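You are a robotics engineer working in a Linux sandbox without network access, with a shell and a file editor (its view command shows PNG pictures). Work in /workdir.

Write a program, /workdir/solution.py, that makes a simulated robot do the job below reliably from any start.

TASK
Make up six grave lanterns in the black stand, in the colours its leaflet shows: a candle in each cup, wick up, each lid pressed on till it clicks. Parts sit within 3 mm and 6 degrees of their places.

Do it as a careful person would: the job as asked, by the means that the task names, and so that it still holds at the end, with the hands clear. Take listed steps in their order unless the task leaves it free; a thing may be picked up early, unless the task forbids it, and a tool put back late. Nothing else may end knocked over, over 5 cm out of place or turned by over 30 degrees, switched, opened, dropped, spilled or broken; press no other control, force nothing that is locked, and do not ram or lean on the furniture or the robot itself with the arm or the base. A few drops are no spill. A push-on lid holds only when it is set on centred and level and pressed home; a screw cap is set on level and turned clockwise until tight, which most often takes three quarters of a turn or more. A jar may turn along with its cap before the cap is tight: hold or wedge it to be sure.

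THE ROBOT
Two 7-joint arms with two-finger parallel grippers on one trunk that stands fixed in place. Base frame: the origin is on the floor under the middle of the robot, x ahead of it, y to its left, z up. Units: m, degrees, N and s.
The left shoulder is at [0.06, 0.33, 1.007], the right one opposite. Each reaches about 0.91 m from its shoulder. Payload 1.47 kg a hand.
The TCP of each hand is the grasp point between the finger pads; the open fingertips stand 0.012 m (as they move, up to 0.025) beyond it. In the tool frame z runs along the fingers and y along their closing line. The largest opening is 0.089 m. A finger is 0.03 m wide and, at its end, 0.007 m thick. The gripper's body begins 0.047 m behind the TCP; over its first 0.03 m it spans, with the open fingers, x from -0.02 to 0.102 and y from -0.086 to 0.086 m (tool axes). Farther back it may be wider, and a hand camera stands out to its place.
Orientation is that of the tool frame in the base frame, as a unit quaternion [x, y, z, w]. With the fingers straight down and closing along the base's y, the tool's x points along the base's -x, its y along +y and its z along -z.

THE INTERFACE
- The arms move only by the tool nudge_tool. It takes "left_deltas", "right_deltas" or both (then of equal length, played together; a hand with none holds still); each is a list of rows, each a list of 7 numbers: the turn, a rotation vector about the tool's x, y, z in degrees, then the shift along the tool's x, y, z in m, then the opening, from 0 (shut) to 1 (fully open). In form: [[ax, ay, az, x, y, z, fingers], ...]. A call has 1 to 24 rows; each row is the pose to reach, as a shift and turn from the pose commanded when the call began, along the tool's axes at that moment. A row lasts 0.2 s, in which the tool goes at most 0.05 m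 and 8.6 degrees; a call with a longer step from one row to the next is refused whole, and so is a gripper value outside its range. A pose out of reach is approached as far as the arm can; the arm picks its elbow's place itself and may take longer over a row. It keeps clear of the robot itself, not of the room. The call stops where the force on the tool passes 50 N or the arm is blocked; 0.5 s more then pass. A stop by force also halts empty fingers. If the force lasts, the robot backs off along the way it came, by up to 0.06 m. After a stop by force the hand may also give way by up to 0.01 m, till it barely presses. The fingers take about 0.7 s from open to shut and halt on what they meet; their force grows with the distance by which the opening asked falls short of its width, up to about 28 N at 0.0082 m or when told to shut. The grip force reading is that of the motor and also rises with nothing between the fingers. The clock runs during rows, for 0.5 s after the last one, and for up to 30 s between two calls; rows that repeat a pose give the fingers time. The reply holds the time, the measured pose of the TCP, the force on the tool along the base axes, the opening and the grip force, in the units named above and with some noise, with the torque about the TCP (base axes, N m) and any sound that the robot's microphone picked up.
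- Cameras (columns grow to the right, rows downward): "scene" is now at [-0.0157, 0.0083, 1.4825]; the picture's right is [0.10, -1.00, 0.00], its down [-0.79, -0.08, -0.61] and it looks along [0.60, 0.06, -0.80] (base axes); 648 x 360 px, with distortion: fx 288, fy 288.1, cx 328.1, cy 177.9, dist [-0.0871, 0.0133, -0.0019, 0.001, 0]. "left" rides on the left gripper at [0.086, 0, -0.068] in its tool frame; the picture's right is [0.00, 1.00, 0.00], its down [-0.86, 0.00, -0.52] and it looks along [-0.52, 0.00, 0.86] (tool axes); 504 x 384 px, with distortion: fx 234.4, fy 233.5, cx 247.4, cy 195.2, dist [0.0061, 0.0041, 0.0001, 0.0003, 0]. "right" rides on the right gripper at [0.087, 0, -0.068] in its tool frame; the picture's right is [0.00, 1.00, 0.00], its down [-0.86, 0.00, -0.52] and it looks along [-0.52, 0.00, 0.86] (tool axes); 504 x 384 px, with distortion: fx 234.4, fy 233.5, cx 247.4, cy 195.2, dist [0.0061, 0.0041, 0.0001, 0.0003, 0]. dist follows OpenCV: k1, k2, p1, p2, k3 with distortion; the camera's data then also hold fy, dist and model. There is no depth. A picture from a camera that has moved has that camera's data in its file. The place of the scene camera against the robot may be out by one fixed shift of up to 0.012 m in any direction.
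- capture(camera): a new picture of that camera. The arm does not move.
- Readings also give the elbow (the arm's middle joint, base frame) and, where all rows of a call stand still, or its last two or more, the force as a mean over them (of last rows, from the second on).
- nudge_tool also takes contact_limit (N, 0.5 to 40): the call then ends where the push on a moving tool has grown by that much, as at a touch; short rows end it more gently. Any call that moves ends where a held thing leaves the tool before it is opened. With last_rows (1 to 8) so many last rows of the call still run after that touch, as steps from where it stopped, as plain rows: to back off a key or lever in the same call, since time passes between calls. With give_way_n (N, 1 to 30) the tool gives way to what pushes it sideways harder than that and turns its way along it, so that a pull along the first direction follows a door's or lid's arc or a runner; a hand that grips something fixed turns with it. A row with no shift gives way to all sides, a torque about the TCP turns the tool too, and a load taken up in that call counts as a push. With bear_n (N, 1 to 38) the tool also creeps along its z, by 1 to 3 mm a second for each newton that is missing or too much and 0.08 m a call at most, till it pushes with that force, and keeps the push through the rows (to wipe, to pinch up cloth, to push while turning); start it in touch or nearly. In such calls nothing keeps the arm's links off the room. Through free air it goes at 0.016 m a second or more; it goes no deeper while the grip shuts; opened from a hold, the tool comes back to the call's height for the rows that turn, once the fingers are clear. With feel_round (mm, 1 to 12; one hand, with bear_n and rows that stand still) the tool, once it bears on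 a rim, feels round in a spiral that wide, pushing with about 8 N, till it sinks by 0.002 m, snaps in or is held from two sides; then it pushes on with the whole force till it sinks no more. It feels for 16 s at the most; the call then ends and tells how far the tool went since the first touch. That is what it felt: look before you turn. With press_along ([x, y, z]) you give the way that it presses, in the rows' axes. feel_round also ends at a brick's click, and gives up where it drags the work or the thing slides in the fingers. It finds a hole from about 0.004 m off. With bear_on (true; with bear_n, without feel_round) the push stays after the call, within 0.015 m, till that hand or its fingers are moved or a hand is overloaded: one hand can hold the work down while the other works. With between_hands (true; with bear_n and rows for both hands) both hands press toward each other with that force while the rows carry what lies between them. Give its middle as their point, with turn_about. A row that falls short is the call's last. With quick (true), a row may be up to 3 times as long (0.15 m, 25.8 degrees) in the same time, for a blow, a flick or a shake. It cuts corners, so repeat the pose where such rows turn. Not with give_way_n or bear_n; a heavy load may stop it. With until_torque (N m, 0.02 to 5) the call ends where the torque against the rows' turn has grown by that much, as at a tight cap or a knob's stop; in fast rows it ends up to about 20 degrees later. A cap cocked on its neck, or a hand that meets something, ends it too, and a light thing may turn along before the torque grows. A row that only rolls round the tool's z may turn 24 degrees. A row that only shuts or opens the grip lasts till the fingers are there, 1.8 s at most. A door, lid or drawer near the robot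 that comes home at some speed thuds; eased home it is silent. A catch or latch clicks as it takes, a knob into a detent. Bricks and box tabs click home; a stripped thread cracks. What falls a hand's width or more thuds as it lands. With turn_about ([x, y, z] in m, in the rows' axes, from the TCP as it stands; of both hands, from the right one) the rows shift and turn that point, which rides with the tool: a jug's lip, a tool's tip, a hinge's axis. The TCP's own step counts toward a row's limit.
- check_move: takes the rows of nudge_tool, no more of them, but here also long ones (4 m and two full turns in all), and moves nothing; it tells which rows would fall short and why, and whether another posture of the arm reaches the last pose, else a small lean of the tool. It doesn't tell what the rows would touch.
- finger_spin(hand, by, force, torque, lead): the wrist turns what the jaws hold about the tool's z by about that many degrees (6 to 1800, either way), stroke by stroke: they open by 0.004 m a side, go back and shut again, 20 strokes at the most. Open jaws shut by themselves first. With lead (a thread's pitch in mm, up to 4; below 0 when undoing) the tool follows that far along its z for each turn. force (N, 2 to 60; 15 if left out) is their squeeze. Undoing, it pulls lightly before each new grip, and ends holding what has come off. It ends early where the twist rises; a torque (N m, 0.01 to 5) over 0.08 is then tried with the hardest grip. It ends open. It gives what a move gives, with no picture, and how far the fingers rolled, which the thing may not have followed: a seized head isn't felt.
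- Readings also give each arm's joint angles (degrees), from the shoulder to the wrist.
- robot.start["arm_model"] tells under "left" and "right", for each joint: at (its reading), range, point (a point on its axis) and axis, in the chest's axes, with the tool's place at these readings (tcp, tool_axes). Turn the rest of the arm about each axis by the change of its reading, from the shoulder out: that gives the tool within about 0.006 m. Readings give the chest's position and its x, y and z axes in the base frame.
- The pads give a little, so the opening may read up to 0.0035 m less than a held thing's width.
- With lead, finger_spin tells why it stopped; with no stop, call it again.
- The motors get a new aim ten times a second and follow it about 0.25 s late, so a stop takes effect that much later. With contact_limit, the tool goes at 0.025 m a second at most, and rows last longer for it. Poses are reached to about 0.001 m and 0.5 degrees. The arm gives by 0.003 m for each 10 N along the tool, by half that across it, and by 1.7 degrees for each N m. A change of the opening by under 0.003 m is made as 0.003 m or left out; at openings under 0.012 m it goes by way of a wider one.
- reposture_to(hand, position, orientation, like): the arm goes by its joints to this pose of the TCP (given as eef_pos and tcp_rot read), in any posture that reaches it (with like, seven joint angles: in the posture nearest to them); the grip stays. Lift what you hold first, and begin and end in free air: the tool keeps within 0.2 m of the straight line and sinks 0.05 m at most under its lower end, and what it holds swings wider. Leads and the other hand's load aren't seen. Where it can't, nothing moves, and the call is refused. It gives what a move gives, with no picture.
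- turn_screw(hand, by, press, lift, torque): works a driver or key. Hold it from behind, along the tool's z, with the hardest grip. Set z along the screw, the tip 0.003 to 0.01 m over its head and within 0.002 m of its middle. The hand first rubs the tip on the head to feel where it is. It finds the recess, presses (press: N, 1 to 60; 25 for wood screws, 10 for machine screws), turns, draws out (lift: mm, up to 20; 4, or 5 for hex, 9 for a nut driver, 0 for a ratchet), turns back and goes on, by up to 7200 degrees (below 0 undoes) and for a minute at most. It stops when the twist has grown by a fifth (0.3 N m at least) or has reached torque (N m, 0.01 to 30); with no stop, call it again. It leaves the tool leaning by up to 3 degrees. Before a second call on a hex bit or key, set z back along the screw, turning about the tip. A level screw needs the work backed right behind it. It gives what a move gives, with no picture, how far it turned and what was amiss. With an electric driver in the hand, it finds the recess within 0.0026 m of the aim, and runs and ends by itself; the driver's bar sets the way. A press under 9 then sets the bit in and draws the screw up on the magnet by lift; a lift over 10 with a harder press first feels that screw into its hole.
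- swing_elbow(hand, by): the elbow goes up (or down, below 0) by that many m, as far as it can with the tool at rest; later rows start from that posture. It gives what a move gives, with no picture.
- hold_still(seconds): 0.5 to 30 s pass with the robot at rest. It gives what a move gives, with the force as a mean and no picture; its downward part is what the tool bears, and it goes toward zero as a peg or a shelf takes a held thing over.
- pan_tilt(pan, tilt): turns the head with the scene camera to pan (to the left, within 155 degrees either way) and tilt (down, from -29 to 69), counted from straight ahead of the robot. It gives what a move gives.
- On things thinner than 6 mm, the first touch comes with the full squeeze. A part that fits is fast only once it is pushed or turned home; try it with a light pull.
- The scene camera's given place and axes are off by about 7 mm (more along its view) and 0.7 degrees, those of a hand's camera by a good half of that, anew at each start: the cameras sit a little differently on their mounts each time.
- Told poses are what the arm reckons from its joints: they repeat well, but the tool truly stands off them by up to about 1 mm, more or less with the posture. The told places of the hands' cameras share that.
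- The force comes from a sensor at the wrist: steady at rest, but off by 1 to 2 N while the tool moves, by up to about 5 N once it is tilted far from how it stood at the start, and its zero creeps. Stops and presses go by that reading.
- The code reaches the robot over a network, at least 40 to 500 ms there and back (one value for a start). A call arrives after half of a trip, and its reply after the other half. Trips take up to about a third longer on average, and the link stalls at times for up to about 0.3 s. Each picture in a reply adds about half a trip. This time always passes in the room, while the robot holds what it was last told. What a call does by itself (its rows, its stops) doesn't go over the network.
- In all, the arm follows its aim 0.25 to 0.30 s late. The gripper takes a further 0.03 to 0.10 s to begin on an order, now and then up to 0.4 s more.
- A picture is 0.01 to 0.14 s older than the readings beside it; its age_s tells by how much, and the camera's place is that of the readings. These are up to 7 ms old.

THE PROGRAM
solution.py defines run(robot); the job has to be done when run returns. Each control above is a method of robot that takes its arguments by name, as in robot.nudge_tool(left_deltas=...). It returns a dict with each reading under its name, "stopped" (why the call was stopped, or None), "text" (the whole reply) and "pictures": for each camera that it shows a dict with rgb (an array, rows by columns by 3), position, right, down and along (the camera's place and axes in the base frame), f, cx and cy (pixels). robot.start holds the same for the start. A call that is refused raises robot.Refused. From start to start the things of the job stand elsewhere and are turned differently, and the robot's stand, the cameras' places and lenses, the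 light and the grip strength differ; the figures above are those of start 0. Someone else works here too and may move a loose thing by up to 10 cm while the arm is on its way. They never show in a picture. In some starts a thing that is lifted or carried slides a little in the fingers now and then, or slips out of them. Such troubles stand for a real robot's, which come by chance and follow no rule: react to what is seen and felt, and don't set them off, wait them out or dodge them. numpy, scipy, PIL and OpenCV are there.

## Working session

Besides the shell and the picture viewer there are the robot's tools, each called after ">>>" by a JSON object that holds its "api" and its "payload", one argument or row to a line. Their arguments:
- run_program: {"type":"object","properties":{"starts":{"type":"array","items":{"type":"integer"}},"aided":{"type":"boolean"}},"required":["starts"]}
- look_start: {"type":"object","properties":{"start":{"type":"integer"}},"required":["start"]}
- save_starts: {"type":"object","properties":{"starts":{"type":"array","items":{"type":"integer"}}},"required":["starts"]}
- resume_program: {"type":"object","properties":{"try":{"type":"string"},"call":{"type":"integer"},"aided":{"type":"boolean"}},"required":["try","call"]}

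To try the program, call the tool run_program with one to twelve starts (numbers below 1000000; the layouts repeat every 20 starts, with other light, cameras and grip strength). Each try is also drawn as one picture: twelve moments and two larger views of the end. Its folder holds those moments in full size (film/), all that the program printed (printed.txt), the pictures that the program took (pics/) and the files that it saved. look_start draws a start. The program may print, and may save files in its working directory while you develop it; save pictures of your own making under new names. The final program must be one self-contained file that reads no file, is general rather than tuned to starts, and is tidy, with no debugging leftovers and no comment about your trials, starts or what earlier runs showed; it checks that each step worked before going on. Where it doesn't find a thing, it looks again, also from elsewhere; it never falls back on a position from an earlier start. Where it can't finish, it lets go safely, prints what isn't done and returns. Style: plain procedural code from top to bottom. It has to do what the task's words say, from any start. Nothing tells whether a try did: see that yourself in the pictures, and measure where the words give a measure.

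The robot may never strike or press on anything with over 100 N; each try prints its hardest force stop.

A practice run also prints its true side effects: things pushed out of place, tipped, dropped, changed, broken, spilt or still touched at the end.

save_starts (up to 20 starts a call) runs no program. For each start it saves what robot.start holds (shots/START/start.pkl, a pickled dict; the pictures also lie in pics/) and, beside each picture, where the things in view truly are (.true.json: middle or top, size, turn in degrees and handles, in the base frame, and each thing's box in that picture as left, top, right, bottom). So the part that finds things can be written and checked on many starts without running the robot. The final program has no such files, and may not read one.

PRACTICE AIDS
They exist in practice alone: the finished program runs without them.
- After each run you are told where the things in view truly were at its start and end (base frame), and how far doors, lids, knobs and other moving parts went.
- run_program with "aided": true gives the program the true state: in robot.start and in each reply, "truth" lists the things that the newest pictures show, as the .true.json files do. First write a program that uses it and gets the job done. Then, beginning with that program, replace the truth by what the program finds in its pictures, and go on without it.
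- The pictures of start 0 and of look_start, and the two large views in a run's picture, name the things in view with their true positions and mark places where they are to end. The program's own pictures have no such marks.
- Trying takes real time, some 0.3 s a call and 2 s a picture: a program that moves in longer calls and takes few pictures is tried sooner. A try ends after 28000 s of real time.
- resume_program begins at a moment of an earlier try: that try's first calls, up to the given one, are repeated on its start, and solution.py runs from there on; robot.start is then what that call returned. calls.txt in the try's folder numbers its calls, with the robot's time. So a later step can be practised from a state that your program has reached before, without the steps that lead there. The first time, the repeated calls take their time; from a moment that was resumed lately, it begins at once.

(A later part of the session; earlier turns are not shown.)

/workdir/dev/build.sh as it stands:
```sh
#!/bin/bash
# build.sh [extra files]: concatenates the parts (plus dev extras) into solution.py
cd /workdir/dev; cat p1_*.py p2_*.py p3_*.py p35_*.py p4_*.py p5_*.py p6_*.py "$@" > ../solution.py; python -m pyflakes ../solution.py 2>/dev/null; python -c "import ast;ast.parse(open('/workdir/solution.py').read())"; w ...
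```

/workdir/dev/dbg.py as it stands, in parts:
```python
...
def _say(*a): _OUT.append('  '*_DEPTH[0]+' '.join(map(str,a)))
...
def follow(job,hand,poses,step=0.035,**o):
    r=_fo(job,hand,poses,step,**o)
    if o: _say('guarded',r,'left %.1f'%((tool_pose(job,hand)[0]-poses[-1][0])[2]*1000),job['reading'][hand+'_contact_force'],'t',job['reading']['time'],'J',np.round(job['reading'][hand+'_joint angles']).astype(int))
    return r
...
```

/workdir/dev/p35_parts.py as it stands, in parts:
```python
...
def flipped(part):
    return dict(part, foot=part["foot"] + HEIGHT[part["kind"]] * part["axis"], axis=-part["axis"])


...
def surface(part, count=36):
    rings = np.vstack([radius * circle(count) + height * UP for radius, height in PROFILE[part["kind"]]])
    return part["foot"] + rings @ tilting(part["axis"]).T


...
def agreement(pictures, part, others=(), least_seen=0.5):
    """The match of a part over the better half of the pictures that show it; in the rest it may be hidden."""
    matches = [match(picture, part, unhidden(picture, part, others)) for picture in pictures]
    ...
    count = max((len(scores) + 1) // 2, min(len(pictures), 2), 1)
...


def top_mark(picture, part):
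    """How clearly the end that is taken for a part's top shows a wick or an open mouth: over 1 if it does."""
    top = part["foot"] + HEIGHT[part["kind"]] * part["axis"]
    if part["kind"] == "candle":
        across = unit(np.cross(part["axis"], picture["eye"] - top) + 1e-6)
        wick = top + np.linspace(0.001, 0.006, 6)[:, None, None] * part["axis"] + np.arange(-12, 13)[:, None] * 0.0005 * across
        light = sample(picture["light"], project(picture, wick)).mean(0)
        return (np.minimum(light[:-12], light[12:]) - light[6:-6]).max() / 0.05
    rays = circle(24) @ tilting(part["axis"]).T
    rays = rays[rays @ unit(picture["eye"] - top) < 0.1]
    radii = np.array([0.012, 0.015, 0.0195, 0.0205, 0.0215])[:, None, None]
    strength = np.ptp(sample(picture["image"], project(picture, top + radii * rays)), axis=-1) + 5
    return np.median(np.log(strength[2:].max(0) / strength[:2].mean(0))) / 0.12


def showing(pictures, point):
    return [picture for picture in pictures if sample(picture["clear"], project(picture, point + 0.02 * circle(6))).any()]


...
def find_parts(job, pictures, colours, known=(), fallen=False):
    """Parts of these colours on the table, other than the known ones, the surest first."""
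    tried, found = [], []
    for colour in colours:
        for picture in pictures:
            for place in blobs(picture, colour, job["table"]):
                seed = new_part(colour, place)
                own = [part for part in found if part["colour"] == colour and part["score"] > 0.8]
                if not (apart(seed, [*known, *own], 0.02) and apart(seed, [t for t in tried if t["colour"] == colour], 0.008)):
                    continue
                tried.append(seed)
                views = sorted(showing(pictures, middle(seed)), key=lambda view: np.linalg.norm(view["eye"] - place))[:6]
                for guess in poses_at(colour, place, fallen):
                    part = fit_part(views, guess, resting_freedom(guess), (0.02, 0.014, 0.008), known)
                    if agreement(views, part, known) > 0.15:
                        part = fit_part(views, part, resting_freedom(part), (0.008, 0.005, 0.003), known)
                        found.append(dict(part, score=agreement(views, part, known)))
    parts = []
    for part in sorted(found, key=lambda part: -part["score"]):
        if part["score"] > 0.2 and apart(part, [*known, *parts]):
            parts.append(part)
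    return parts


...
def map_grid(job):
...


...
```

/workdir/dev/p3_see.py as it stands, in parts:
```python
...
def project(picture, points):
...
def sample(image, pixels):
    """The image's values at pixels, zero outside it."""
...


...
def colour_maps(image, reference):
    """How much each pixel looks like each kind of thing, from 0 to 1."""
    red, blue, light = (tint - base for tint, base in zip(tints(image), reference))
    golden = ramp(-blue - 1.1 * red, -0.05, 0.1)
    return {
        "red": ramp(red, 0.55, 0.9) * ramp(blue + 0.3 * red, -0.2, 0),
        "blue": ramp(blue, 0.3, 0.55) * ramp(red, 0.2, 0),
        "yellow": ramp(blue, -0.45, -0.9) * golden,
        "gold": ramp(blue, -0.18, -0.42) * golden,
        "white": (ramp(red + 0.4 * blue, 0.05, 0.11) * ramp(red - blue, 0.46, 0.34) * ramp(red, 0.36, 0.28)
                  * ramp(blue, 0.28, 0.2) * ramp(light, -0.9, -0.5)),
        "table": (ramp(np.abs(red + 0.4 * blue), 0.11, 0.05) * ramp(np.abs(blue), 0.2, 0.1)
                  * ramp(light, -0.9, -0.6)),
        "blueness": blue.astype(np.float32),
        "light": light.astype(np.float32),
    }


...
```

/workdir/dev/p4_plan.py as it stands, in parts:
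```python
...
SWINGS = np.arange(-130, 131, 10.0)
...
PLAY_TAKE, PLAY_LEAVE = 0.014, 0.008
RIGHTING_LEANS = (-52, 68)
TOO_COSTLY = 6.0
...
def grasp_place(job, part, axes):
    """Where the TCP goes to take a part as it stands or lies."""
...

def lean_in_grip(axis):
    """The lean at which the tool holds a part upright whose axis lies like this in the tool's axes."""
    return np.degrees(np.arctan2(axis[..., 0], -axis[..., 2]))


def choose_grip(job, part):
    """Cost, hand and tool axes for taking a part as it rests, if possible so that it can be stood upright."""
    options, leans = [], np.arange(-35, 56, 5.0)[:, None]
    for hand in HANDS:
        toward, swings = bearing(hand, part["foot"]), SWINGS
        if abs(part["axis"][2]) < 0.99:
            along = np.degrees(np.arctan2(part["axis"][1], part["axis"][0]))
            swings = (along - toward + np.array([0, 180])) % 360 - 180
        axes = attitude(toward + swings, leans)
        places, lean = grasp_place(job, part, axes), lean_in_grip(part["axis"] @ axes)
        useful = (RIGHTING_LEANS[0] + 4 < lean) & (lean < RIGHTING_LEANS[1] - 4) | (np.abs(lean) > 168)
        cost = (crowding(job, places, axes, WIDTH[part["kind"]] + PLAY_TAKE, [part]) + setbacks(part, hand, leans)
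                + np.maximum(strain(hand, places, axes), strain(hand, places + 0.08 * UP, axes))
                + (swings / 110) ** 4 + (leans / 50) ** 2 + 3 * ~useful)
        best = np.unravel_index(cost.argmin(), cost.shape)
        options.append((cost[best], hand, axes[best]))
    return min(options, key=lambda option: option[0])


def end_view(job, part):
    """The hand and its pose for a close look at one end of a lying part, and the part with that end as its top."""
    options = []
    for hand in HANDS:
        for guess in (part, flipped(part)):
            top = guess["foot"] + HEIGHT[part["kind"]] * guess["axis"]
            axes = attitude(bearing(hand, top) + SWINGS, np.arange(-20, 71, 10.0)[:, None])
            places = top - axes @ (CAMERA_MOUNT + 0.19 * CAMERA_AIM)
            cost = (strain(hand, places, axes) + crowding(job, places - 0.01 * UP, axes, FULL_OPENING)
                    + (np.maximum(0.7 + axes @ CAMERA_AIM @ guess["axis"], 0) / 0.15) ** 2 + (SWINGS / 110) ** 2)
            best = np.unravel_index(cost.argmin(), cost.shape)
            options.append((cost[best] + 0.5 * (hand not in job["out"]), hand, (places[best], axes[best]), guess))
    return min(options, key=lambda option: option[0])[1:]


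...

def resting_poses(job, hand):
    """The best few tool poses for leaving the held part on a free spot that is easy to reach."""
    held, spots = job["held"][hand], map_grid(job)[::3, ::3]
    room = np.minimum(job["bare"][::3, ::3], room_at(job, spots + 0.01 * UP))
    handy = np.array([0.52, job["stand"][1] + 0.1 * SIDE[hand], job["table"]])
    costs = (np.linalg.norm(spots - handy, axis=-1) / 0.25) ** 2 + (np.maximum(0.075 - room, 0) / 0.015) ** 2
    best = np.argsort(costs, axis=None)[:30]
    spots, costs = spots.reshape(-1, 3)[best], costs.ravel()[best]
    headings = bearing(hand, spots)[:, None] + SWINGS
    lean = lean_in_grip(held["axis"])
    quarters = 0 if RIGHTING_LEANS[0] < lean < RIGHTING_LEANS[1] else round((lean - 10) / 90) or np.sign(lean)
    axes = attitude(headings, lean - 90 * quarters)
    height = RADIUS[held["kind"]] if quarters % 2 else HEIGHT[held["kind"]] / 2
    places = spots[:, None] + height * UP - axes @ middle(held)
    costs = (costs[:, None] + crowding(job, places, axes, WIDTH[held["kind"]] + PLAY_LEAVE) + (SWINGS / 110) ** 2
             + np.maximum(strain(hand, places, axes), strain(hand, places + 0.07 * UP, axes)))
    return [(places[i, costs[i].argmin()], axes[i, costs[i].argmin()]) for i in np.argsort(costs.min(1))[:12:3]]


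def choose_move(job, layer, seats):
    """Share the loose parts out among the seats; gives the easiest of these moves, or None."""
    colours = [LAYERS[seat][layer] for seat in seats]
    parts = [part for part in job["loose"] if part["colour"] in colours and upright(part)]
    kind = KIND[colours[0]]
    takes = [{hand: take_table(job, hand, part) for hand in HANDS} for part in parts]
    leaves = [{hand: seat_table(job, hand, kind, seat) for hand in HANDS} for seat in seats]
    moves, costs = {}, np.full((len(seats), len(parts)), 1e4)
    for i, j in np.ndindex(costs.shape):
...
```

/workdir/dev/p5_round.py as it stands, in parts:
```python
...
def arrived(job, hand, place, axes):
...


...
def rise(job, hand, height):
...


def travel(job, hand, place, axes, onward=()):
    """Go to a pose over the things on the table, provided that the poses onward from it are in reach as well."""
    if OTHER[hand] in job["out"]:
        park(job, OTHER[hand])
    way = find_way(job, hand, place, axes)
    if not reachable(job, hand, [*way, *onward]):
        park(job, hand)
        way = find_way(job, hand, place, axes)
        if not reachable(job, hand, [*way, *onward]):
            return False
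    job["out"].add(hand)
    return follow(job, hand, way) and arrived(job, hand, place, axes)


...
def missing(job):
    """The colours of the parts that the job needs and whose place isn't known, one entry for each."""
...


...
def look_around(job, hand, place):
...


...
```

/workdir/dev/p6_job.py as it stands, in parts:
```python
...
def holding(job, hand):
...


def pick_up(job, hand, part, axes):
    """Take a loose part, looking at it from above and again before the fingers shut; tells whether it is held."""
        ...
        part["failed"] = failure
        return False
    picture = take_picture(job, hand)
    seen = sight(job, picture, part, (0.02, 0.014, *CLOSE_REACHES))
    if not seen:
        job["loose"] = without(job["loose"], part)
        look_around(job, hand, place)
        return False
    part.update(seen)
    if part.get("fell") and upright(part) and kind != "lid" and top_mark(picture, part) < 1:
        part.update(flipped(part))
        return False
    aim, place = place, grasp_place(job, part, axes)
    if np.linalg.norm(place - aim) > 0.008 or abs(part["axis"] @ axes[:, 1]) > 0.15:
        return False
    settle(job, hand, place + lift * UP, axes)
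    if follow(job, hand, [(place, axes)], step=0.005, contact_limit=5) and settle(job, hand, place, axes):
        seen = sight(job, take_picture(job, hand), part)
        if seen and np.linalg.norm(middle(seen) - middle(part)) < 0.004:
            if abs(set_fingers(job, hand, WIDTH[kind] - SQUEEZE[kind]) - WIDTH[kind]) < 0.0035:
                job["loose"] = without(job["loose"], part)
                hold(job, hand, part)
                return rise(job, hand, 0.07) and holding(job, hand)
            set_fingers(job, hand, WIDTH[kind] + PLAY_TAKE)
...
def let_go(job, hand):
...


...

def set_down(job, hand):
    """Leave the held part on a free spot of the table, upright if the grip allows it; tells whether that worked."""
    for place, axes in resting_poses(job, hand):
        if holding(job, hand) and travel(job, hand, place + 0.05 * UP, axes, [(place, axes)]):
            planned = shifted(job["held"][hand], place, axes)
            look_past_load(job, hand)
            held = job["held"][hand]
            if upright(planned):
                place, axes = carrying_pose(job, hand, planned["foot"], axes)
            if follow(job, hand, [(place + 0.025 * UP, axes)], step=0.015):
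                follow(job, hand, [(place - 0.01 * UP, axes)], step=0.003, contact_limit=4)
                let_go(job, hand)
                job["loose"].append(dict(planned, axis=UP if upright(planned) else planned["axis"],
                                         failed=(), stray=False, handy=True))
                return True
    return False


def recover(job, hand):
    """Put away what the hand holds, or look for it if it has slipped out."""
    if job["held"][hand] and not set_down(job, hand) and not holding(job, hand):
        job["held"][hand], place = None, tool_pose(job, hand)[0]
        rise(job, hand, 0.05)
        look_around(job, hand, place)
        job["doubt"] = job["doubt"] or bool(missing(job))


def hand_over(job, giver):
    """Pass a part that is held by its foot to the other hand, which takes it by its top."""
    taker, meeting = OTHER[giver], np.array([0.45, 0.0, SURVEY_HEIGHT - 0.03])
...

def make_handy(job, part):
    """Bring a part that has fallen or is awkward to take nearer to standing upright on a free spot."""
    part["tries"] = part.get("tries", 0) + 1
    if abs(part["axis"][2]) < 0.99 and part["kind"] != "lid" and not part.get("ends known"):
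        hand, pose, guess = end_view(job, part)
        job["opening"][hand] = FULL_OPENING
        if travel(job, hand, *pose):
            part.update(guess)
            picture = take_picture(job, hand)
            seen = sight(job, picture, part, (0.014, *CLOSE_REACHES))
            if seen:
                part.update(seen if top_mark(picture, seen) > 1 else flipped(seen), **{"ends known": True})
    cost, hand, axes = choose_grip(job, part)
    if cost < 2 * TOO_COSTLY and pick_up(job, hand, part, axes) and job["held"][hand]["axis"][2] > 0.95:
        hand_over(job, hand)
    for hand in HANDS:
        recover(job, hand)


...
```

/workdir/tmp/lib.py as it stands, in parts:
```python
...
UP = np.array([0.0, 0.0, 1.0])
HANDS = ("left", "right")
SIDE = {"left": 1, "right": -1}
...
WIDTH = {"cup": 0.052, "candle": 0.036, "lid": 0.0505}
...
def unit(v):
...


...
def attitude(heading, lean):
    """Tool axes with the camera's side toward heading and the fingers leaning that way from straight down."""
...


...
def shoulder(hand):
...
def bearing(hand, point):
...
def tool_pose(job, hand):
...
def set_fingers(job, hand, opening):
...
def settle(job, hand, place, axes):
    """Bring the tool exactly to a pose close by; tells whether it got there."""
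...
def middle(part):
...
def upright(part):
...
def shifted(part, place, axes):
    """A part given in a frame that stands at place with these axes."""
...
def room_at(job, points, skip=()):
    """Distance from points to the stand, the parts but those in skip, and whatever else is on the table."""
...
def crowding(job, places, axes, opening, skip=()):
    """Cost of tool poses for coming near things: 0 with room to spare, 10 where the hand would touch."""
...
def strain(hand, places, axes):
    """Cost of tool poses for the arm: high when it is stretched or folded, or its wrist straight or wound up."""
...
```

```bash
cd /workdir/dev; cat > ed.py <<'E'
import re
def sub(f,a,b):
    s=open(f).read();assert s.count(a)==1,(f,a,s.count(a));open(f,'w').write(s.replace(a,b))
def func(f,name,new):
    s=open(f).read();m=re.search(r'^def %s\(.*?(?=^\S|\Z)'%name,s[:],re.S|re.M)
    i=s.index('def %s('%name);m=re.search(r'\n\n\n(?=\S)|\n\Z',s[i:]);j=i+m.end()
    tail=m.group(0)
    open(f,'w').write(s[:i]+(new.strip('\n')+tail if new.strip() else '')+s[j:])
E
python - <<'E'
from ed import *
func('p4_plan.py','end_view','')
func('p4_plan.py','lean_in_grip','''
def lean_in_grip(axis):
    """The lean at which the tool holds a part upright whose axis lies like this in the tool's axes."""
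    return np.degrees(np.arctan2(axis[..., 0], -axis[..., 2]))


def eased(lean):
    """A milder lean for standing a part up, at which it rocks onto its foot when it is let go."""
    return lean - np.clip(lean - np.clip(lean, *EASY_LEANS), -ROCKING, ROCKING)
''')
sub('p4_plan.py','RIGHTING_LEANS = (-52, 68)','EASY_LEANS, RIGHTING_LEANS, ROCKING = (-25, 50), (-50, 68), 15')
sub('p4_plan.py','''        useful = (RIGHTING_LEANS[0] + 4 < lean) & (lean < RIGHTING_LEANS[1] - 4) | (np.abs(lean) > 168)
''','''        awkward = np.minimum(((eased(lean) - np.clip(lean, *EASY_LEANS)) / 9) ** 2, 4) * (np.abs(lean) < 168)
''')
sub('p4_plan.py','+ 3 * ~useful)','+ awkward)')
func('p4_plan.py','resting_poses','''
def resting_poses(job, hand):
    """The best few tool poses for leaving the held part on a free spot, a lying one with its top toward the arm."""
    held, spots = job["held"][hand], map_grid(job)[::3, ::3]
    room = np.minimum(job["bare"][::3, ::3], room_at(job, spots + 0.01 * UP))
    handy = np.array([0.54, job["stand"][1] + 0.1 * SIDE[hand], job["table"]])
    costs = (np.linalg.norm(spots - handy, axis=-1) / 0.25) ** 2 + (np.maximum(0.075 - room, 0) / 0.015) ** 2
    best = np.argsort(costs, axis=None)[:30]
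    spots, costs = spots.reshape(-1, 3)[best], costs.ravel()[best]
    lean = lean_in_grip(held["axis"])
    if RIGHTING_LEANS[0] < eased(lean) < RIGHTING_LEANS[1]:
        lean = eased(lean)
    else:
        lean = (lean + 35) % 90 - 35
    axes = attitude(bearing(hand, spots)[:, None] + SWINGS, lean)
    depth = -((surface(held) - middle(held)) @ axes[0, 0, 2]).min()
    places = spots[:, None] + depth * UP - axes @ middle(held)
    outward = (axes @ held["axis"] * unit(spots - shoulder(hand))[:, None] * [1, 1, 0]).sum(-1)
    costs = (costs[:, None] + crowding(job, places, axes, WIDTH[held["kind"]] + PLAY_LEAVE) + (SWINGS / 110) ** 2
             + np.maximum(strain(hand, places, axes), strain(hand, places + 0.07 * UP, axes)) + 2 * outward)
    poses = []
    for _ in range(4):
        spot, swing = np.unravel_index(costs.argmin(), costs.shape)
        poses.append((places[spot, swing], axes[spot, swing]))
        costs = costs + 2 * (np.abs(SWINGS - SWINGS[swing]) < 35) + (np.linalg.norm(spots - spots[spot], axis=1) < 0.06)[:, None]
    return poses
''')
sub('p35_parts.py','''        wick = top + np.linspace(0.001, 0.006, 6)[:, None, None] * part["axis"] + np.arange(-12, 13)[:, None] * 0.0005 * across
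        light = sample(picture["light"], project(picture, wick)).mean(0)
        return (np.minimum(light[:-12], light[12:]) - light[6:-6]).max() / 0.05
''','''        wick = top + 0.001 * np.arange(1, 9)[:, None, None] * part["axis"] + 0.0005 * np.arange(-11, 12)[:, None] * across
        light = np.log(sample(picture["image"], project(picture, wick))[..., 0] + 6).reshape(2, 4, -1).mean(1)
        sides = np.array([light[:, :-12], light[:, 12:]]) - light[:, 6:-6]
        return max(sides.min(0).max(), (-sides).min(0).max()) / 0.08
''')
sub('p35_parts.py','''def showing(''','''def right_way_round(picture, part):
    """The part with its top at the end that has the wick or the mouth; a lying cup's mouth is its higher end."""
    if part["kind"] == "lid":
        return part
    if part["kind"] == "cup" and abs(part["axis"][2]) < 0.7:
        return part if part["axis"][2] > 0 else flipped(part)
    near = part if part["axis"] @ (picture["eye"] - middle(part)) > 0 else flipped(part)
    return near if top_mark(picture, near) > 1 else flipped(near)


def showing(''')
sub('p35_parts.py','''                    if agreement(views, part, known) > 0.15:
''','''                    if agreement(views, part, known) > 0.15:
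                        part = flipped(part) if part["axis"][2] < 0 and part["kind"] == "cup" else part
''')
sub('p6_job.py','''    part.update(seen)
    if part.get("fell") and upright(part) and kind != "lid" and top_mark(picture, part) < 1:
        part.update(flipped(part))
        return False
    aim, place = place, grasp_place(job, part, axes)
    if np.linalg.norm(place - aim) > 0.008 or abs(part["axis"] @ axes[:, 1]) > 0.15:
        return False
''','''    believed = dict(part)
    part.update(right_way_round(picture, seen) if part.get("fell") else seen)
    if np.linalg.norm(middle(part) - middle(believed)) > 0.008 or part["axis"] @ believed["axis"] < 0.988:
        return False
    place = grasp_place(job, part, axes)
''')
func('p6_job.py','make_handy','''
def make_handy(job, part):
    """Bring a part that has fallen or is awkward to take nearer to standing upright on a free spot."""
    part["tries"] = part.get("tries", 0) + 1
    cost, hand, axes = choose_grip(job, part)
    if cost < 2 * TOO_COSTLY and pick_up(job, hand, part, axes) and job["held"][hand]["axis"][2] > 0.95:
        hand_over(job, hand)
    for hand in HANDS:
        recover(job, hand)
''')
func('p6_job.py','set_down','''
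def set_down(job, hand):
    """Leave the held part on a free spot of the table, upright if the grip allows it; tells whether that worked."""
    look_past_load(job, hand)
    for place, axes in resting_poses(job, hand):
        if holding(job, hand) and travel(job, hand, place + 0.03 * UP, axes, [(place, axes)]):
            follow(job, hand, [(place - 0.01 * UP, axes)], step=0.003, contact_limit=4)
            part = shifted(job["held"][hand], place, axes)
            if part["axis"][2] > 0.9:
                part.update(foot=np.r_[part["foot"][:2], job["table"]], axis=UP)
            let_go(job, hand)
            job["loose"].append(dict(part, failed=(), stray=False, handy=True))
            return True
    return False
''')
func('p6_job.py','recover','''
def recover(job, hand):
    """Put away what the hand holds, or look for it if it has slipped out."""
    if holding(job, hand):
        set_down(job, hand)
    if job["held"][hand] and not holding(job, hand):
        job["held"][hand], place = None, tool_pose(job, hand)[0]
        rise(job, hand, 0.05)
        look_around(job, hand, place)
        job["doubt"] = job["doubt"] or bool(missing(job))
''')
sub('p5_round.py','return follow(job, hand, way) and arrived(job, hand, place, axes)','return follow(job, hand, way) and (arrived(job, hand, place, axes) or settle(job, hand, place, axes))')
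sub('p3_see.py','''        "blueness": blue.astype(np.float32),
''','')
E
grep -n '"light"\|blueness' p*.py | cut -c1-120
cat > x2.py <<'E'
# drops each kind of part once or twice on its way to a seat
_drops={'cup':[2,5],'candle':[1,4],'lid':[1,4]};_count={}
_lp2=look_past_load
def look_past_load(job,hand):
    p=_lp2(job,hand)
    if _tb.extract_stack()[-2].name=='put_in':
        k=job['held'][hand]['kind'];_count[k]=_count.get(k,0)+1
        if _count[k] in _drops[k]:
            _say('!! TESTDROP',k);o=job['opening'][hand];set_fingers(job,hand,o+.02);set_fingers(job,hand,o)
    return p
E
./build.sh dbg.py x2.py
```

```text
p35_parts.py:173:        mask &= picture["light"] > cv2.dilate(picture["light"], np.ones((15, 15))) - 0.45
p35_parts.py:232:        mask = picture[colour] * (1 - 0.8 * shadow(picture, alike, 1)) * (colour != "white" or picture[
p3_see.py:66:    """Redness, blueness and brightness of the green table top, against which the other colours are judged.
p3_see.py:85:        "light": light.astype(np.float32),
1562 ../solution.py
```

>>> {"api": "run_program", "payload": {
  "starts": [25,26],
  "aided": true
}}

```text
start 25: the program ran to its end; ended at 792 s after 480 calls; force stops 0; side effects: none; picture: runs/015_start25/film.png
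truly, at the start (base frame, m): lantern stand middle [0.664, -0.02, 0.772], turned -89.0 degrees; red lantern cup middle [0.688, 0.356, 0.778], turned -159.0 degrees; wax candle middle [0.737, 0.244, 0.779], turned -4.0 degrees; blue lantern cup middle [0.472, 0.149, 0.778], turned -88.0 degrees; wax candle middle [0.799, 0.334, 0.779], turned 82.0 degrees; red lantern cup middle [0.468, 0.236, 0.778], turned 148.0 degrees; wax candle middle [0.669, -0.179, 0.779], turned -88.0 degrees; yellow lantern cup middle [0.521, 0.324, 0.778], turned -97.0 degrees; wax candle middle [0.528, -0.025, 0.779], turned 139.0 degrees; red lantern cup middle [0.648, 0.159, 0.778], turned -85.0 degrees; wax candle middle [0.432, 0.36, 0.779], turned 135.0 degrees; yellow lantern cup middle [0.565, 0.221, 0.778], turned -81.0 degrees; wax candle middle [0.545, -0.091, 0.779], turned -98.0 degrees; lantern lid middle [0.477, -0.183, 0.757], turned -104.0 degrees; lantern lid middle [0.597, -0.273, 0.757], turned -75.0 degrees; lantern lid middle [0.567, -0.194, 0.757], turned -91.0 degrees
truly, at the end (base frame, m): lantern stand middle [0.664, -0.02, 0.772], turned -89.0 degrees; red lantern cup middle [0.705, -0.1, 0.824], turned 113.0 degrees; wax candle middle [0.623, -0.02, 0.805], turned -44.0 degrees; blue lantern cup middle [0.53, -0.031, 0.769], turned 161.0 degrees; wax candle middle [0.631, -0.064, 0.806], turned 77.0 degrees; red lantern cup middle [0.623, -0.02, 0.8], turned 93.0 degrees; wax candle middle [0.584, -0.062, 0.784], turned -119.0 degrees; yellow lantern cup middle [0.622, 0.06, 0.8], turned 100.0 degrees; wax candle middle [0.49, -0.014, 0.779], turned 130.0 degrees; red lantern cup middle [0.702, 0.06, 0.824], turned -74.0 degrees; wax candle middle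 [0.621, 0.06, 0.805], turned 102.0 degrees; yellow lantern cup middle [0.624, -0.107, 0.803], turned -79.0 degrees; wax candle middle [0.513, 0.136, 0.779], turned -78.0 degrees; lantern lid middle [0.477, -0.183, 0.757], turned -104.0 degrees; lantern lid middle [0.597, -0.273, 0.757], turned -75.0 degrees; lantern lid middle [0.567, -0.194, 0.757], turned -91.0 degrees
Not done: lantern 1 of the upper tier lacks candle, lid; lantern 2 of the upper tier lacks blue cup, candle, lid; lantern 3 of the upper tier lacks candle, lid; lantern 1 of the lower tier lacks lid; lantern 2 of the lower tier lacks lid; lantern 3 of the lower tier lacks yellow cup, candle, lid.
2 h-50/l-35 -> False | !!
!! unreachable left [(643.7,391.7,778.9) h131/l40] [-20.  62.  53.  57. -62. 110. -28.]
!! unreachable left [(539.3,161.3,779.5) h-150/l36] [-11.  65.  41.  48. -58. 112. 149.]
!! unreachable left [(539.3,161.3,779.5) h-150/l36] [-62.  -6.  26. 107.   3.  64.  -2.]
!! travel failed  left (539.3,161.3,809.5) h-150/l36
!! slid pic 51 (3.8,0.1,17.8) 11.7 deg
pick_up  right yellow@(511.9,136.1,743.5) s0.92 h46/l10 -> False | !!
put_in  right 4 h29/l10 -> False | !!
!! TESTDROP candle
lower_in  right (623.9,-20.9,765.5) h29/l10 -> False | !!
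put_in  left 2 h-34/l25 -> False | !!
!! TESTDROP candle
lower_in  left (702.7,-100.4,789.5) h-34/l25 -> False | !!
put_in  left 5 h-37/l10 -> False | !!
seated  pics[85, 86, 87] yellow@(623.6,-100.5,765.5) -> False | !!
seated  pics[85, 86, 87] yellow@(623.6,-100.5,765.5) 0.600 -> False | !!
pick_up  right white@(290.1,-105.2,761.0)^[0.01 1.   0.02] s0.84 h90/l-25 -> False | !!
sight -> None | (0.0,0.0,0.0) m0.01/1.00 pic88 !!
cpu 85 pics 104

start 26: the program ran to its end; ended at 1614 s after 804 calls; force stops 0; side effects: lantern cup5 on the floor; picture: runs/015_start26/film.png
truly, at the start (base frame, m): lantern stand middle [0.634, 0.029, 0.772], turned -101.0 degrees; red lantern cup middle [0.457, 0.282, 0.778], turned 99.0 degrees; wax candle middle [0.806, 0.309, 0.779], turned -65.0 degrees; blue lantern cup middle [0.558, 0.234, 0.778], turned -91.0 degrees; wax candle middle [0.632, 0.307, 0.779], turned -79.0 degrees; red lantern cup middle [0.543, 0.306, 0.778], turned -5.0 degrees; wax candle middle [0.699, -0.183, 0.779], turned -28.0 degrees; yellow lantern cup middle [0.705, 0.377, 0.778], turned 106.0 degrees; wax candle middle [0.642, -0.282, 0.779], turned -120.0 degrees; red lantern cup middle [0.706, 0.234, 0.778], turned -113.0 degrees; wax candle middle [0.454, 0.122, 0.779], turned 10.0 degrees; yellow lantern cup middle [0.493, 0.411, 0.778], turned 47.0 degrees; wax candle middle [0.435, 0.214, 0.779], turned -104.0 degrees; lantern lid middle [0.458, -0.144, 0.757], turned 66.0 degrees; lantern lid middle [0.446, -0.259, 0.757], turned 47.0 degrees; lantern lid middle [0.546, -0.258, 0.757], turned -37.0 degrees
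truly, at the end (base frame, m): lantern stand middle [0.634, 0.029, 0.772], turned -101.0 degrees; red lantern cup middle [0.659, -0.057, 0.824], turned 108.0 degrees; blue lantern cup middle [0.673, 0.022, 0.824], turned -154.0 degrees; red lantern cup middle [0.595, 0.036, 0.8], turned -85.0 degrees; wax candle middle [0.689, 0.101, 0.829], turned 44.0 degrees; yellow lantern cup middle [0.61, 0.115, 0.8], turned 40.0 degrees; red lantern cup middle [0.688, 0.1, 0.824], turned -124.0 degrees; wax candle middle [0.519, 0.009, 0.77], turned -111.0 degrees; lantern lid middle [0.673, 0.022, 0.865], turned 50.0 degrees; lantern lid middle [0.595, 0.036, 0.841], turned 96.0 degrees; lantern lid middle [0.659, -0.057, 0.865], turned 19.0 degrees; lantern lid middle [0.505, -0.03, 0.758], turned 178.0 degrees; lantern lid middle [0.535, 0.07, 0.758], turned -73.0 degrees; lantern lid middle [0.61, 0.115, 0.841], turned 154.0 degrees; pressing block middle [0.472, 0.52, 0.774], turned -91.0 degrees; press spindle middle [0.561, 0.478, 0.791], turned -91.0 degrees
Not done: lantern 1 of the upper tier lacks lid; lantern 3 of the lower tier lacks yellow cup, candle, lid.
reachable left [(581.0,44.5,813.1) h-161/l-15] [-119.   41.  110.  105.  -46.   79.   32.]
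!! travel failed  left (581.0,44.5,878.1) h-161/l-15
pick_up  left red@(618.9,57.6,794.4)^[-0.93 -0.32  0.2 ] s0.95 h-161/l-30 -> False | !!
!! unreachable left [(578.4,43.6,811.9) h-161/l-30] [-119.   41.  110.  105.  -46.   79.   32.]
!! unreachable left [(578.4,43.6,811.9) h-161/l-30] [-119.   41.  111.  105.  -46.   79.   32.]
!! travel failed  left (578.4,43.6,876.9) h-161/l-30
!! slid pic 122 (-0.5,-0.0,2.0) 2.7 deg
put_in  right 4 h34/l0 -> False | !!
!! TESTDROP lid
lower_in  right (594.5,36.8,765.0) h34/l-0 -> False | !!
seated  pics[145, 146, 147] yellow@(579.2,-42.1,765.0) 0.600 -> False | !!
!! slid pic 150 (1.2,0.0,-1.6) 0.5 deg
put_in  right 3 h39/l5 -> False | !!
!! TESTDROP lid
lower_in  right (609.3,114.7,765.0) h39/l5 -> False | !!
seated  pics[162, 163, 164] yellow@(579.2,-42.2,765.0) 0.600 -> False | !!
seated  pics[173, 174, 175] yellow@(579.5,-42.7,765.0) 0.600 -> False | !!
cpu 86 pics 176
```

```bash
cd /workdir; sed -n '/TESTDROP/,$p' runs/015_start25/trace.txt | cut -c1-190 | grep -v "guarded True\|^recover\|^  recover\|locate_seat.*q[01]\|seated.*True\|choose_move\|unreach" | head -90
```

```text
  !! TESTDROP cup
  lower_in  right (703.3,-20.5,789.5) h56/l25 -> False | !!
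  look_around  right (701.9,-21.9,877.6) -> None
    review  pics[25, 26, 27] -> None | missing ['white'] min 0.83 [blue@(557.5,0.4,768.6)^[-0.07 -1.    0.02] s0.91]
inspect_stand  -> None
  seated  pics[28, 29, 30] white@(702.4,60.0,793.5) 0.600 -> False | !!
  review  pics[28, 29, 30] -> None | missing [] min 0.83 [blue@(557.5,0.4,768.6)^[-0.07 -1.    0.02] s0.91]
make_handy  blue@(557.5,0.4,768.6)^[-0.07 -1.    0.02] s0.91 -> None
  choose_grip  blue@(557.5,0.4,768.6)^[-0.07 -1.    0.02] s0.91 -> [92.793 right h86/l-25]
make_handy  blue@(557.5,0.4,768.6)^[-0.07 -1.    0.02] s0.91 -> None
  choose_grip  blue@(557.5,0.4,768.6)^[-0.07 -1.    0.02] s0.91 -> [92.793 right h86/l-25]
make_handy  blue@(557.5,0.4,768.6)^[-0.07 -1.    0.02] s0.91 -> None
  choose_grip  blue@(557.5,0.4,768.6)^[-0.07 -1.    0.02] s0.91 -> [92.793 right h86/l-25]
make_handy  blue@(557.5,0.4,768.6)^[-0.07 -1.    0.02] s0.91 -> None
  choose_grip  blue@(557.5,0.4,768.6)^[-0.07 -1.    0.02] s0.91 -> [92.793 right h86/l-25]
make_handy  blue@(557.5,0.4,768.6)^[-0.07 -1.    0.02] s0.91 -> None
  choose_grip  blue@(557.5,0.4,768.6)^[-0.07 -1.    0.02] s0.91 -> [92.793 right h86/l-25]
make_handy  blue@(557.5,0.4,768.6)^[-0.07 -1.    0.02] s0.91 -> None
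  choose_grip  blue@(557.5,0.4,768.6)^[-0.07 -1.    0.02] s0.91 -> [92.793 right h86/l-25]
pick_up  left red@(687.9,356.2,742.2) s0.98 h42/l20 -> True | 
  sight -> red@(687.6,355.3,742.0) s0.98 | (-0.3,-0.9,-0.3) m0.96/1.00 pic31
  sight -> red@(687.7,355.3,741.7) s0.98 | (0.1,-0.0,-0.3) m0.94/0.90 pic32
put_in  left 2 h-44/l20 -> True | 
  lower_in  left (703.7,-100.1,789.5) h-44/l20 -> True | 
pick_up  left yellow@(564.3,220.2,743.7) s0.98 h-22/l5 -> True | 
  sight -> yellow@(565.0,220.0,743.5) s0.98 | (0.7,-0.2,-0.2) m0.88/1.00 pic35
  sight -> yellow@(564.7,220.0,742.8) s0.98 | (-0.3,-0.0,-0.6) m0.71/0.89 pic36
put_in  left 5 h-17/l5 -> True | 
  lower_in  left (624.1,-101.6,765.5) h-17/l5 -> True | 
pick_up  left yellow@(520.7,323.7,742.7) s0.98 h19/l5 -> True | 
  sight -> yellow@(521.3,323.5,742.5) s0.98 | (0.6,-0.2,-0.2) m0.87/1.00 pic39
  sight -> yellow@(520.2,323.4,742.2) s0.98 | (-1.0,-0.1,-0.4) m0.75/0.90 pic40
put_in  left 3 h-16/l5 -> False | !!
  !! TESTDROP cup
  lower_in  left (622.3,58.6,765.5) h-16/l5 -> False | !!
  look_around  left (622.2,59.2,849.7) -> None
    review  pics[42, 43, 44] -> None | missing [] min 0.83 [blue@(557.5,0.4,768.6)^[-0.07 -1.    0.02] s0.91 yellow@(618.1,422.4,771.1)^[ 0.64 -0.77 -0.03] s0.92]
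make_handy  yellow@(618.1,422.4,771.1)^[ 0.64 -0.77 -0.03] s0.92 -> None
  choose_grip  yellow@(618.1,422.4,771.1)^[ 0.64 -0.77 -0.03] s0.92 -> [2.589 left h-50/l-35]
  pick_up  left yellow@(618.1,422.4,771.1)^[ 0.64 -0.77 -0.03] s0.92 h-50/l-35 -> False | !!
    sight -> yellow@(617.8,421.1,772.4)^[ 0.66 -0.75 -0.07] s0.92 | (-0.3,-1.3,1.3) m0.89/1.00 pic45
make_handy  yellow@(664.0,368.7,767.5)^[-0.66  0.75  0.07] s0.92 -> None
  choose_grip  yellow@(664.0,368.7,767.5)^[-0.66  0.75  0.07] s0.92 -> [9.268 left h131/l40]
  pick_up  left yellow@(664.0,368.7,767.5)^[-0.66  0.75  0.07] s0.92 h131/l40 -> True | 
    sight -> yellow@(664.6,367.3,767.6)^[-0.66  0.75  0.07] s0.92 | (0.6,-1.4,0.1) m0.95/1.00 pic46
    sight -> yellow@(664.8,367.3,767.3)^[-0.66  0.75  0.07] s0.92 | (0.2,-0.0,-0.3) m0.68/0.91 pic47
    set_down  left -> True | 
      !! travel failed  left (539.3,161.3,809.5) h-150/l36
      guarded False left 9.9 [-0.7, -0.3, 0.1] t 376.5 J [ -3  59  43  74 -52  97 163]
make_handy  yellow@(599.6,176.7,770.0)^[-0.45  0.89  0.  ] s0.92 -> None
  choose_grip  yellow@(599.6,176.7,770.0)^[-0.45  0.89  0.  ] s0.92 -> [2.631 left h117/l-25]
  pick_up  left yellow@(599.6,176.7,770.0)^[-0.45  0.89  0.  ] s0.92 h117/l-25 -> True | 
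    sight -> yellow@(602.9,176.0,767.9)^[-0.45  0.89  0.06] s0.92 | (3.3,-0.7,-2.1) m0.95/1.00 pic49
    sight -> yellow@(603.6,175.3,767.6)^[-0.45  0.89  0.06] s0.92 | (0.6,-0.6,-0.3) m0.60/0.82 pic50
    set_down  left -> True | 
      !! slid pic 51 (3.8,0.1,17.8) 11.7 deg
      guarded False left 4.0 [-0.4, -0.1, 1.2] t 411.7 J [ -14   32   56  135 -101   68  143]
pick_up  right yellow@(511.9,136.1,743.5) s0.92 h46/l10 -> False | !!
  sight -> yellow@(496.9,130.3,743.5) s0.92 | (-15.0,-5.8,0.1) m0.88/1.00 pic52
  top_mark pic52 yellow@(496.9,130.3,743.5) s0.92 -> 3.211
pick_up  right yellow@(496.9,130.3,743.5) s0.92 h46/l10 -> True | 
  sight -> yellow@(497.1,130.4,743.5) s0.92 | (0.2,0.1,-0.0) m0.91/1.00 pic53
  top_mark pic53 yellow@(497.1,130.4,743.5) s0.92 -> 2.364
  sight -> yellow@(497.0,129.8,743.6) s0.92 | (-0.0,-0.6,0.0) m0.78/0.92 pic54
put_in  right 3 h15/l10 -> True | 
  lower_in  right (622.7,58.7,765.5) h15/l10 -> True | 
    guarded False left 4.1 [1.0, 0.0, 1.2] t 462.9 J [  5  55  46  78 -49  57  46]
pick_up  right red@(467.6,235.7,743.4) s0.99 h54/l15 -> True | 
  sight -> red@(466.9,237.5,743.3) s0.99 | (-0.8,1.8,-0.1) m0.99/1.00 pic57
  sight -> red@(466.8,237.3,743.4) s0.99 | (-0.0,-0.2,0.1) m0.90/0.92 pic58
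put_in  right 4 h-1/l15 -> True | 
  lower_in  right (623.7,-21.4,765.5) h-1/l15 -> True | 
    guarded False left 4.0 [0.7, 0.2, 0.9] t 487.8 J [ -4  44  43  95 -52  47  64]
pick_up  right white@(669.2,-178.4,743.6) s0.83 h64/l10 -> True | 
  sight -> white@(669.2,-179.3,743.6) s0.83 | (0.1,-0.9,-0.0) m0.79/1.00 pic61
  sight -> white@(669.5,-179.3,743.5) s0.83 | (0.2,0.1,-0.1) m0.83/1.00 pic62
put_in  right 4 h29/l10 -> False | !!
  !! TESTDROP candle
  lower_in  right (623.9,-20.9,765.5) h29/l10 -> False | !!
  look_around  right (622.9,-20.9,934.5) -> None
    review  pics[64, 65, 66] -> None | missing [] min 0.62 [blue@(552.4,-0.9,767.2)^[-0.32 -0.95  0.07] s0.96]
make_handy  blue@(552.4,-0.9,767.2)^[-0.32 -0.95  0.07] s0.96 -> None
  choose_grip  blue@(552.4,-0.9,767.2)^[-0.32 -0.95  0.07] s0.96 -> [106.870 right h71/l50]
make_handy  blue@(552.4,-0.9,767.2)^[-0.32 -0.95  0.07] s0.96 -> None
  choose_grip  blue@(552.4,-0.9,767.2)^[-0.32 -0.95  0.07] s0.96 -> [106.870 right h71/l50]
make_handy  blue@(552.4,-0.9,767.2)^[-0.32 -0.95  0.07] s0.96 -> None
  choose_grip  blue@(552.4,-0.9,767.2)^[-0.32 -0.95  0.07] s0.96 -> [106.870 right h71/l50]
make_handy  blue@(552.4,-0.9,767.2)^[-0.32 -0.95  0.07] s0.96 -> None
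  choose_grip  blue@(552.4,-0.9,767.2)^[-0.32 -0.95  0.07] s0.96 -> [106.870 right h71/l50]
make_handy  blue@(552.4,-0.9,767.2)^[-0.32 -0.95  0.07] s0.96 -> None
```

View /workdir/runs/015_start25/film.png

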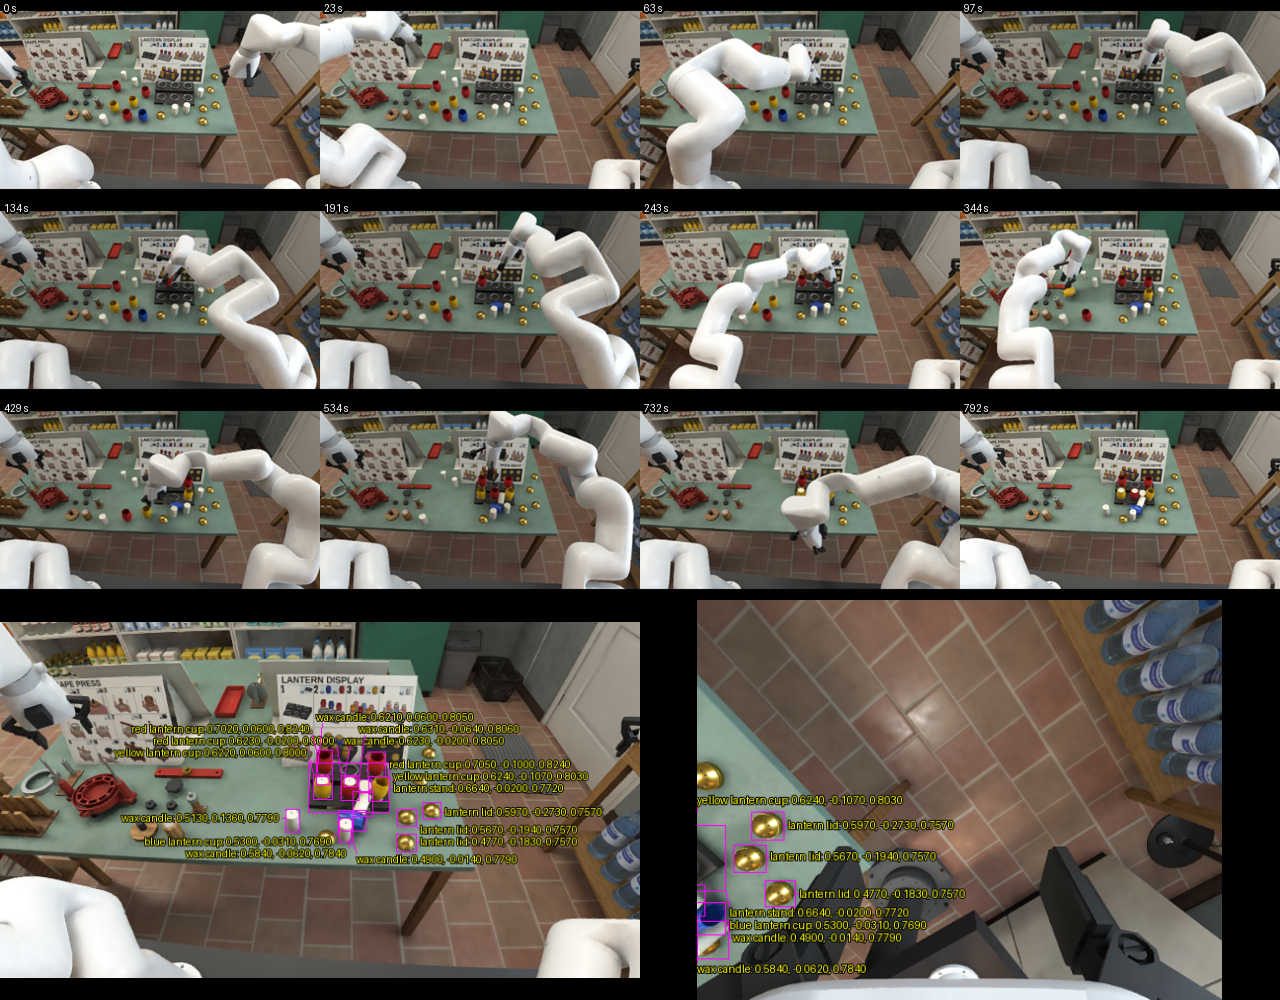

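```bash
cd /workdir/dev; ./build.sh dbg.py
```

```text
1552 ../solution.py
```

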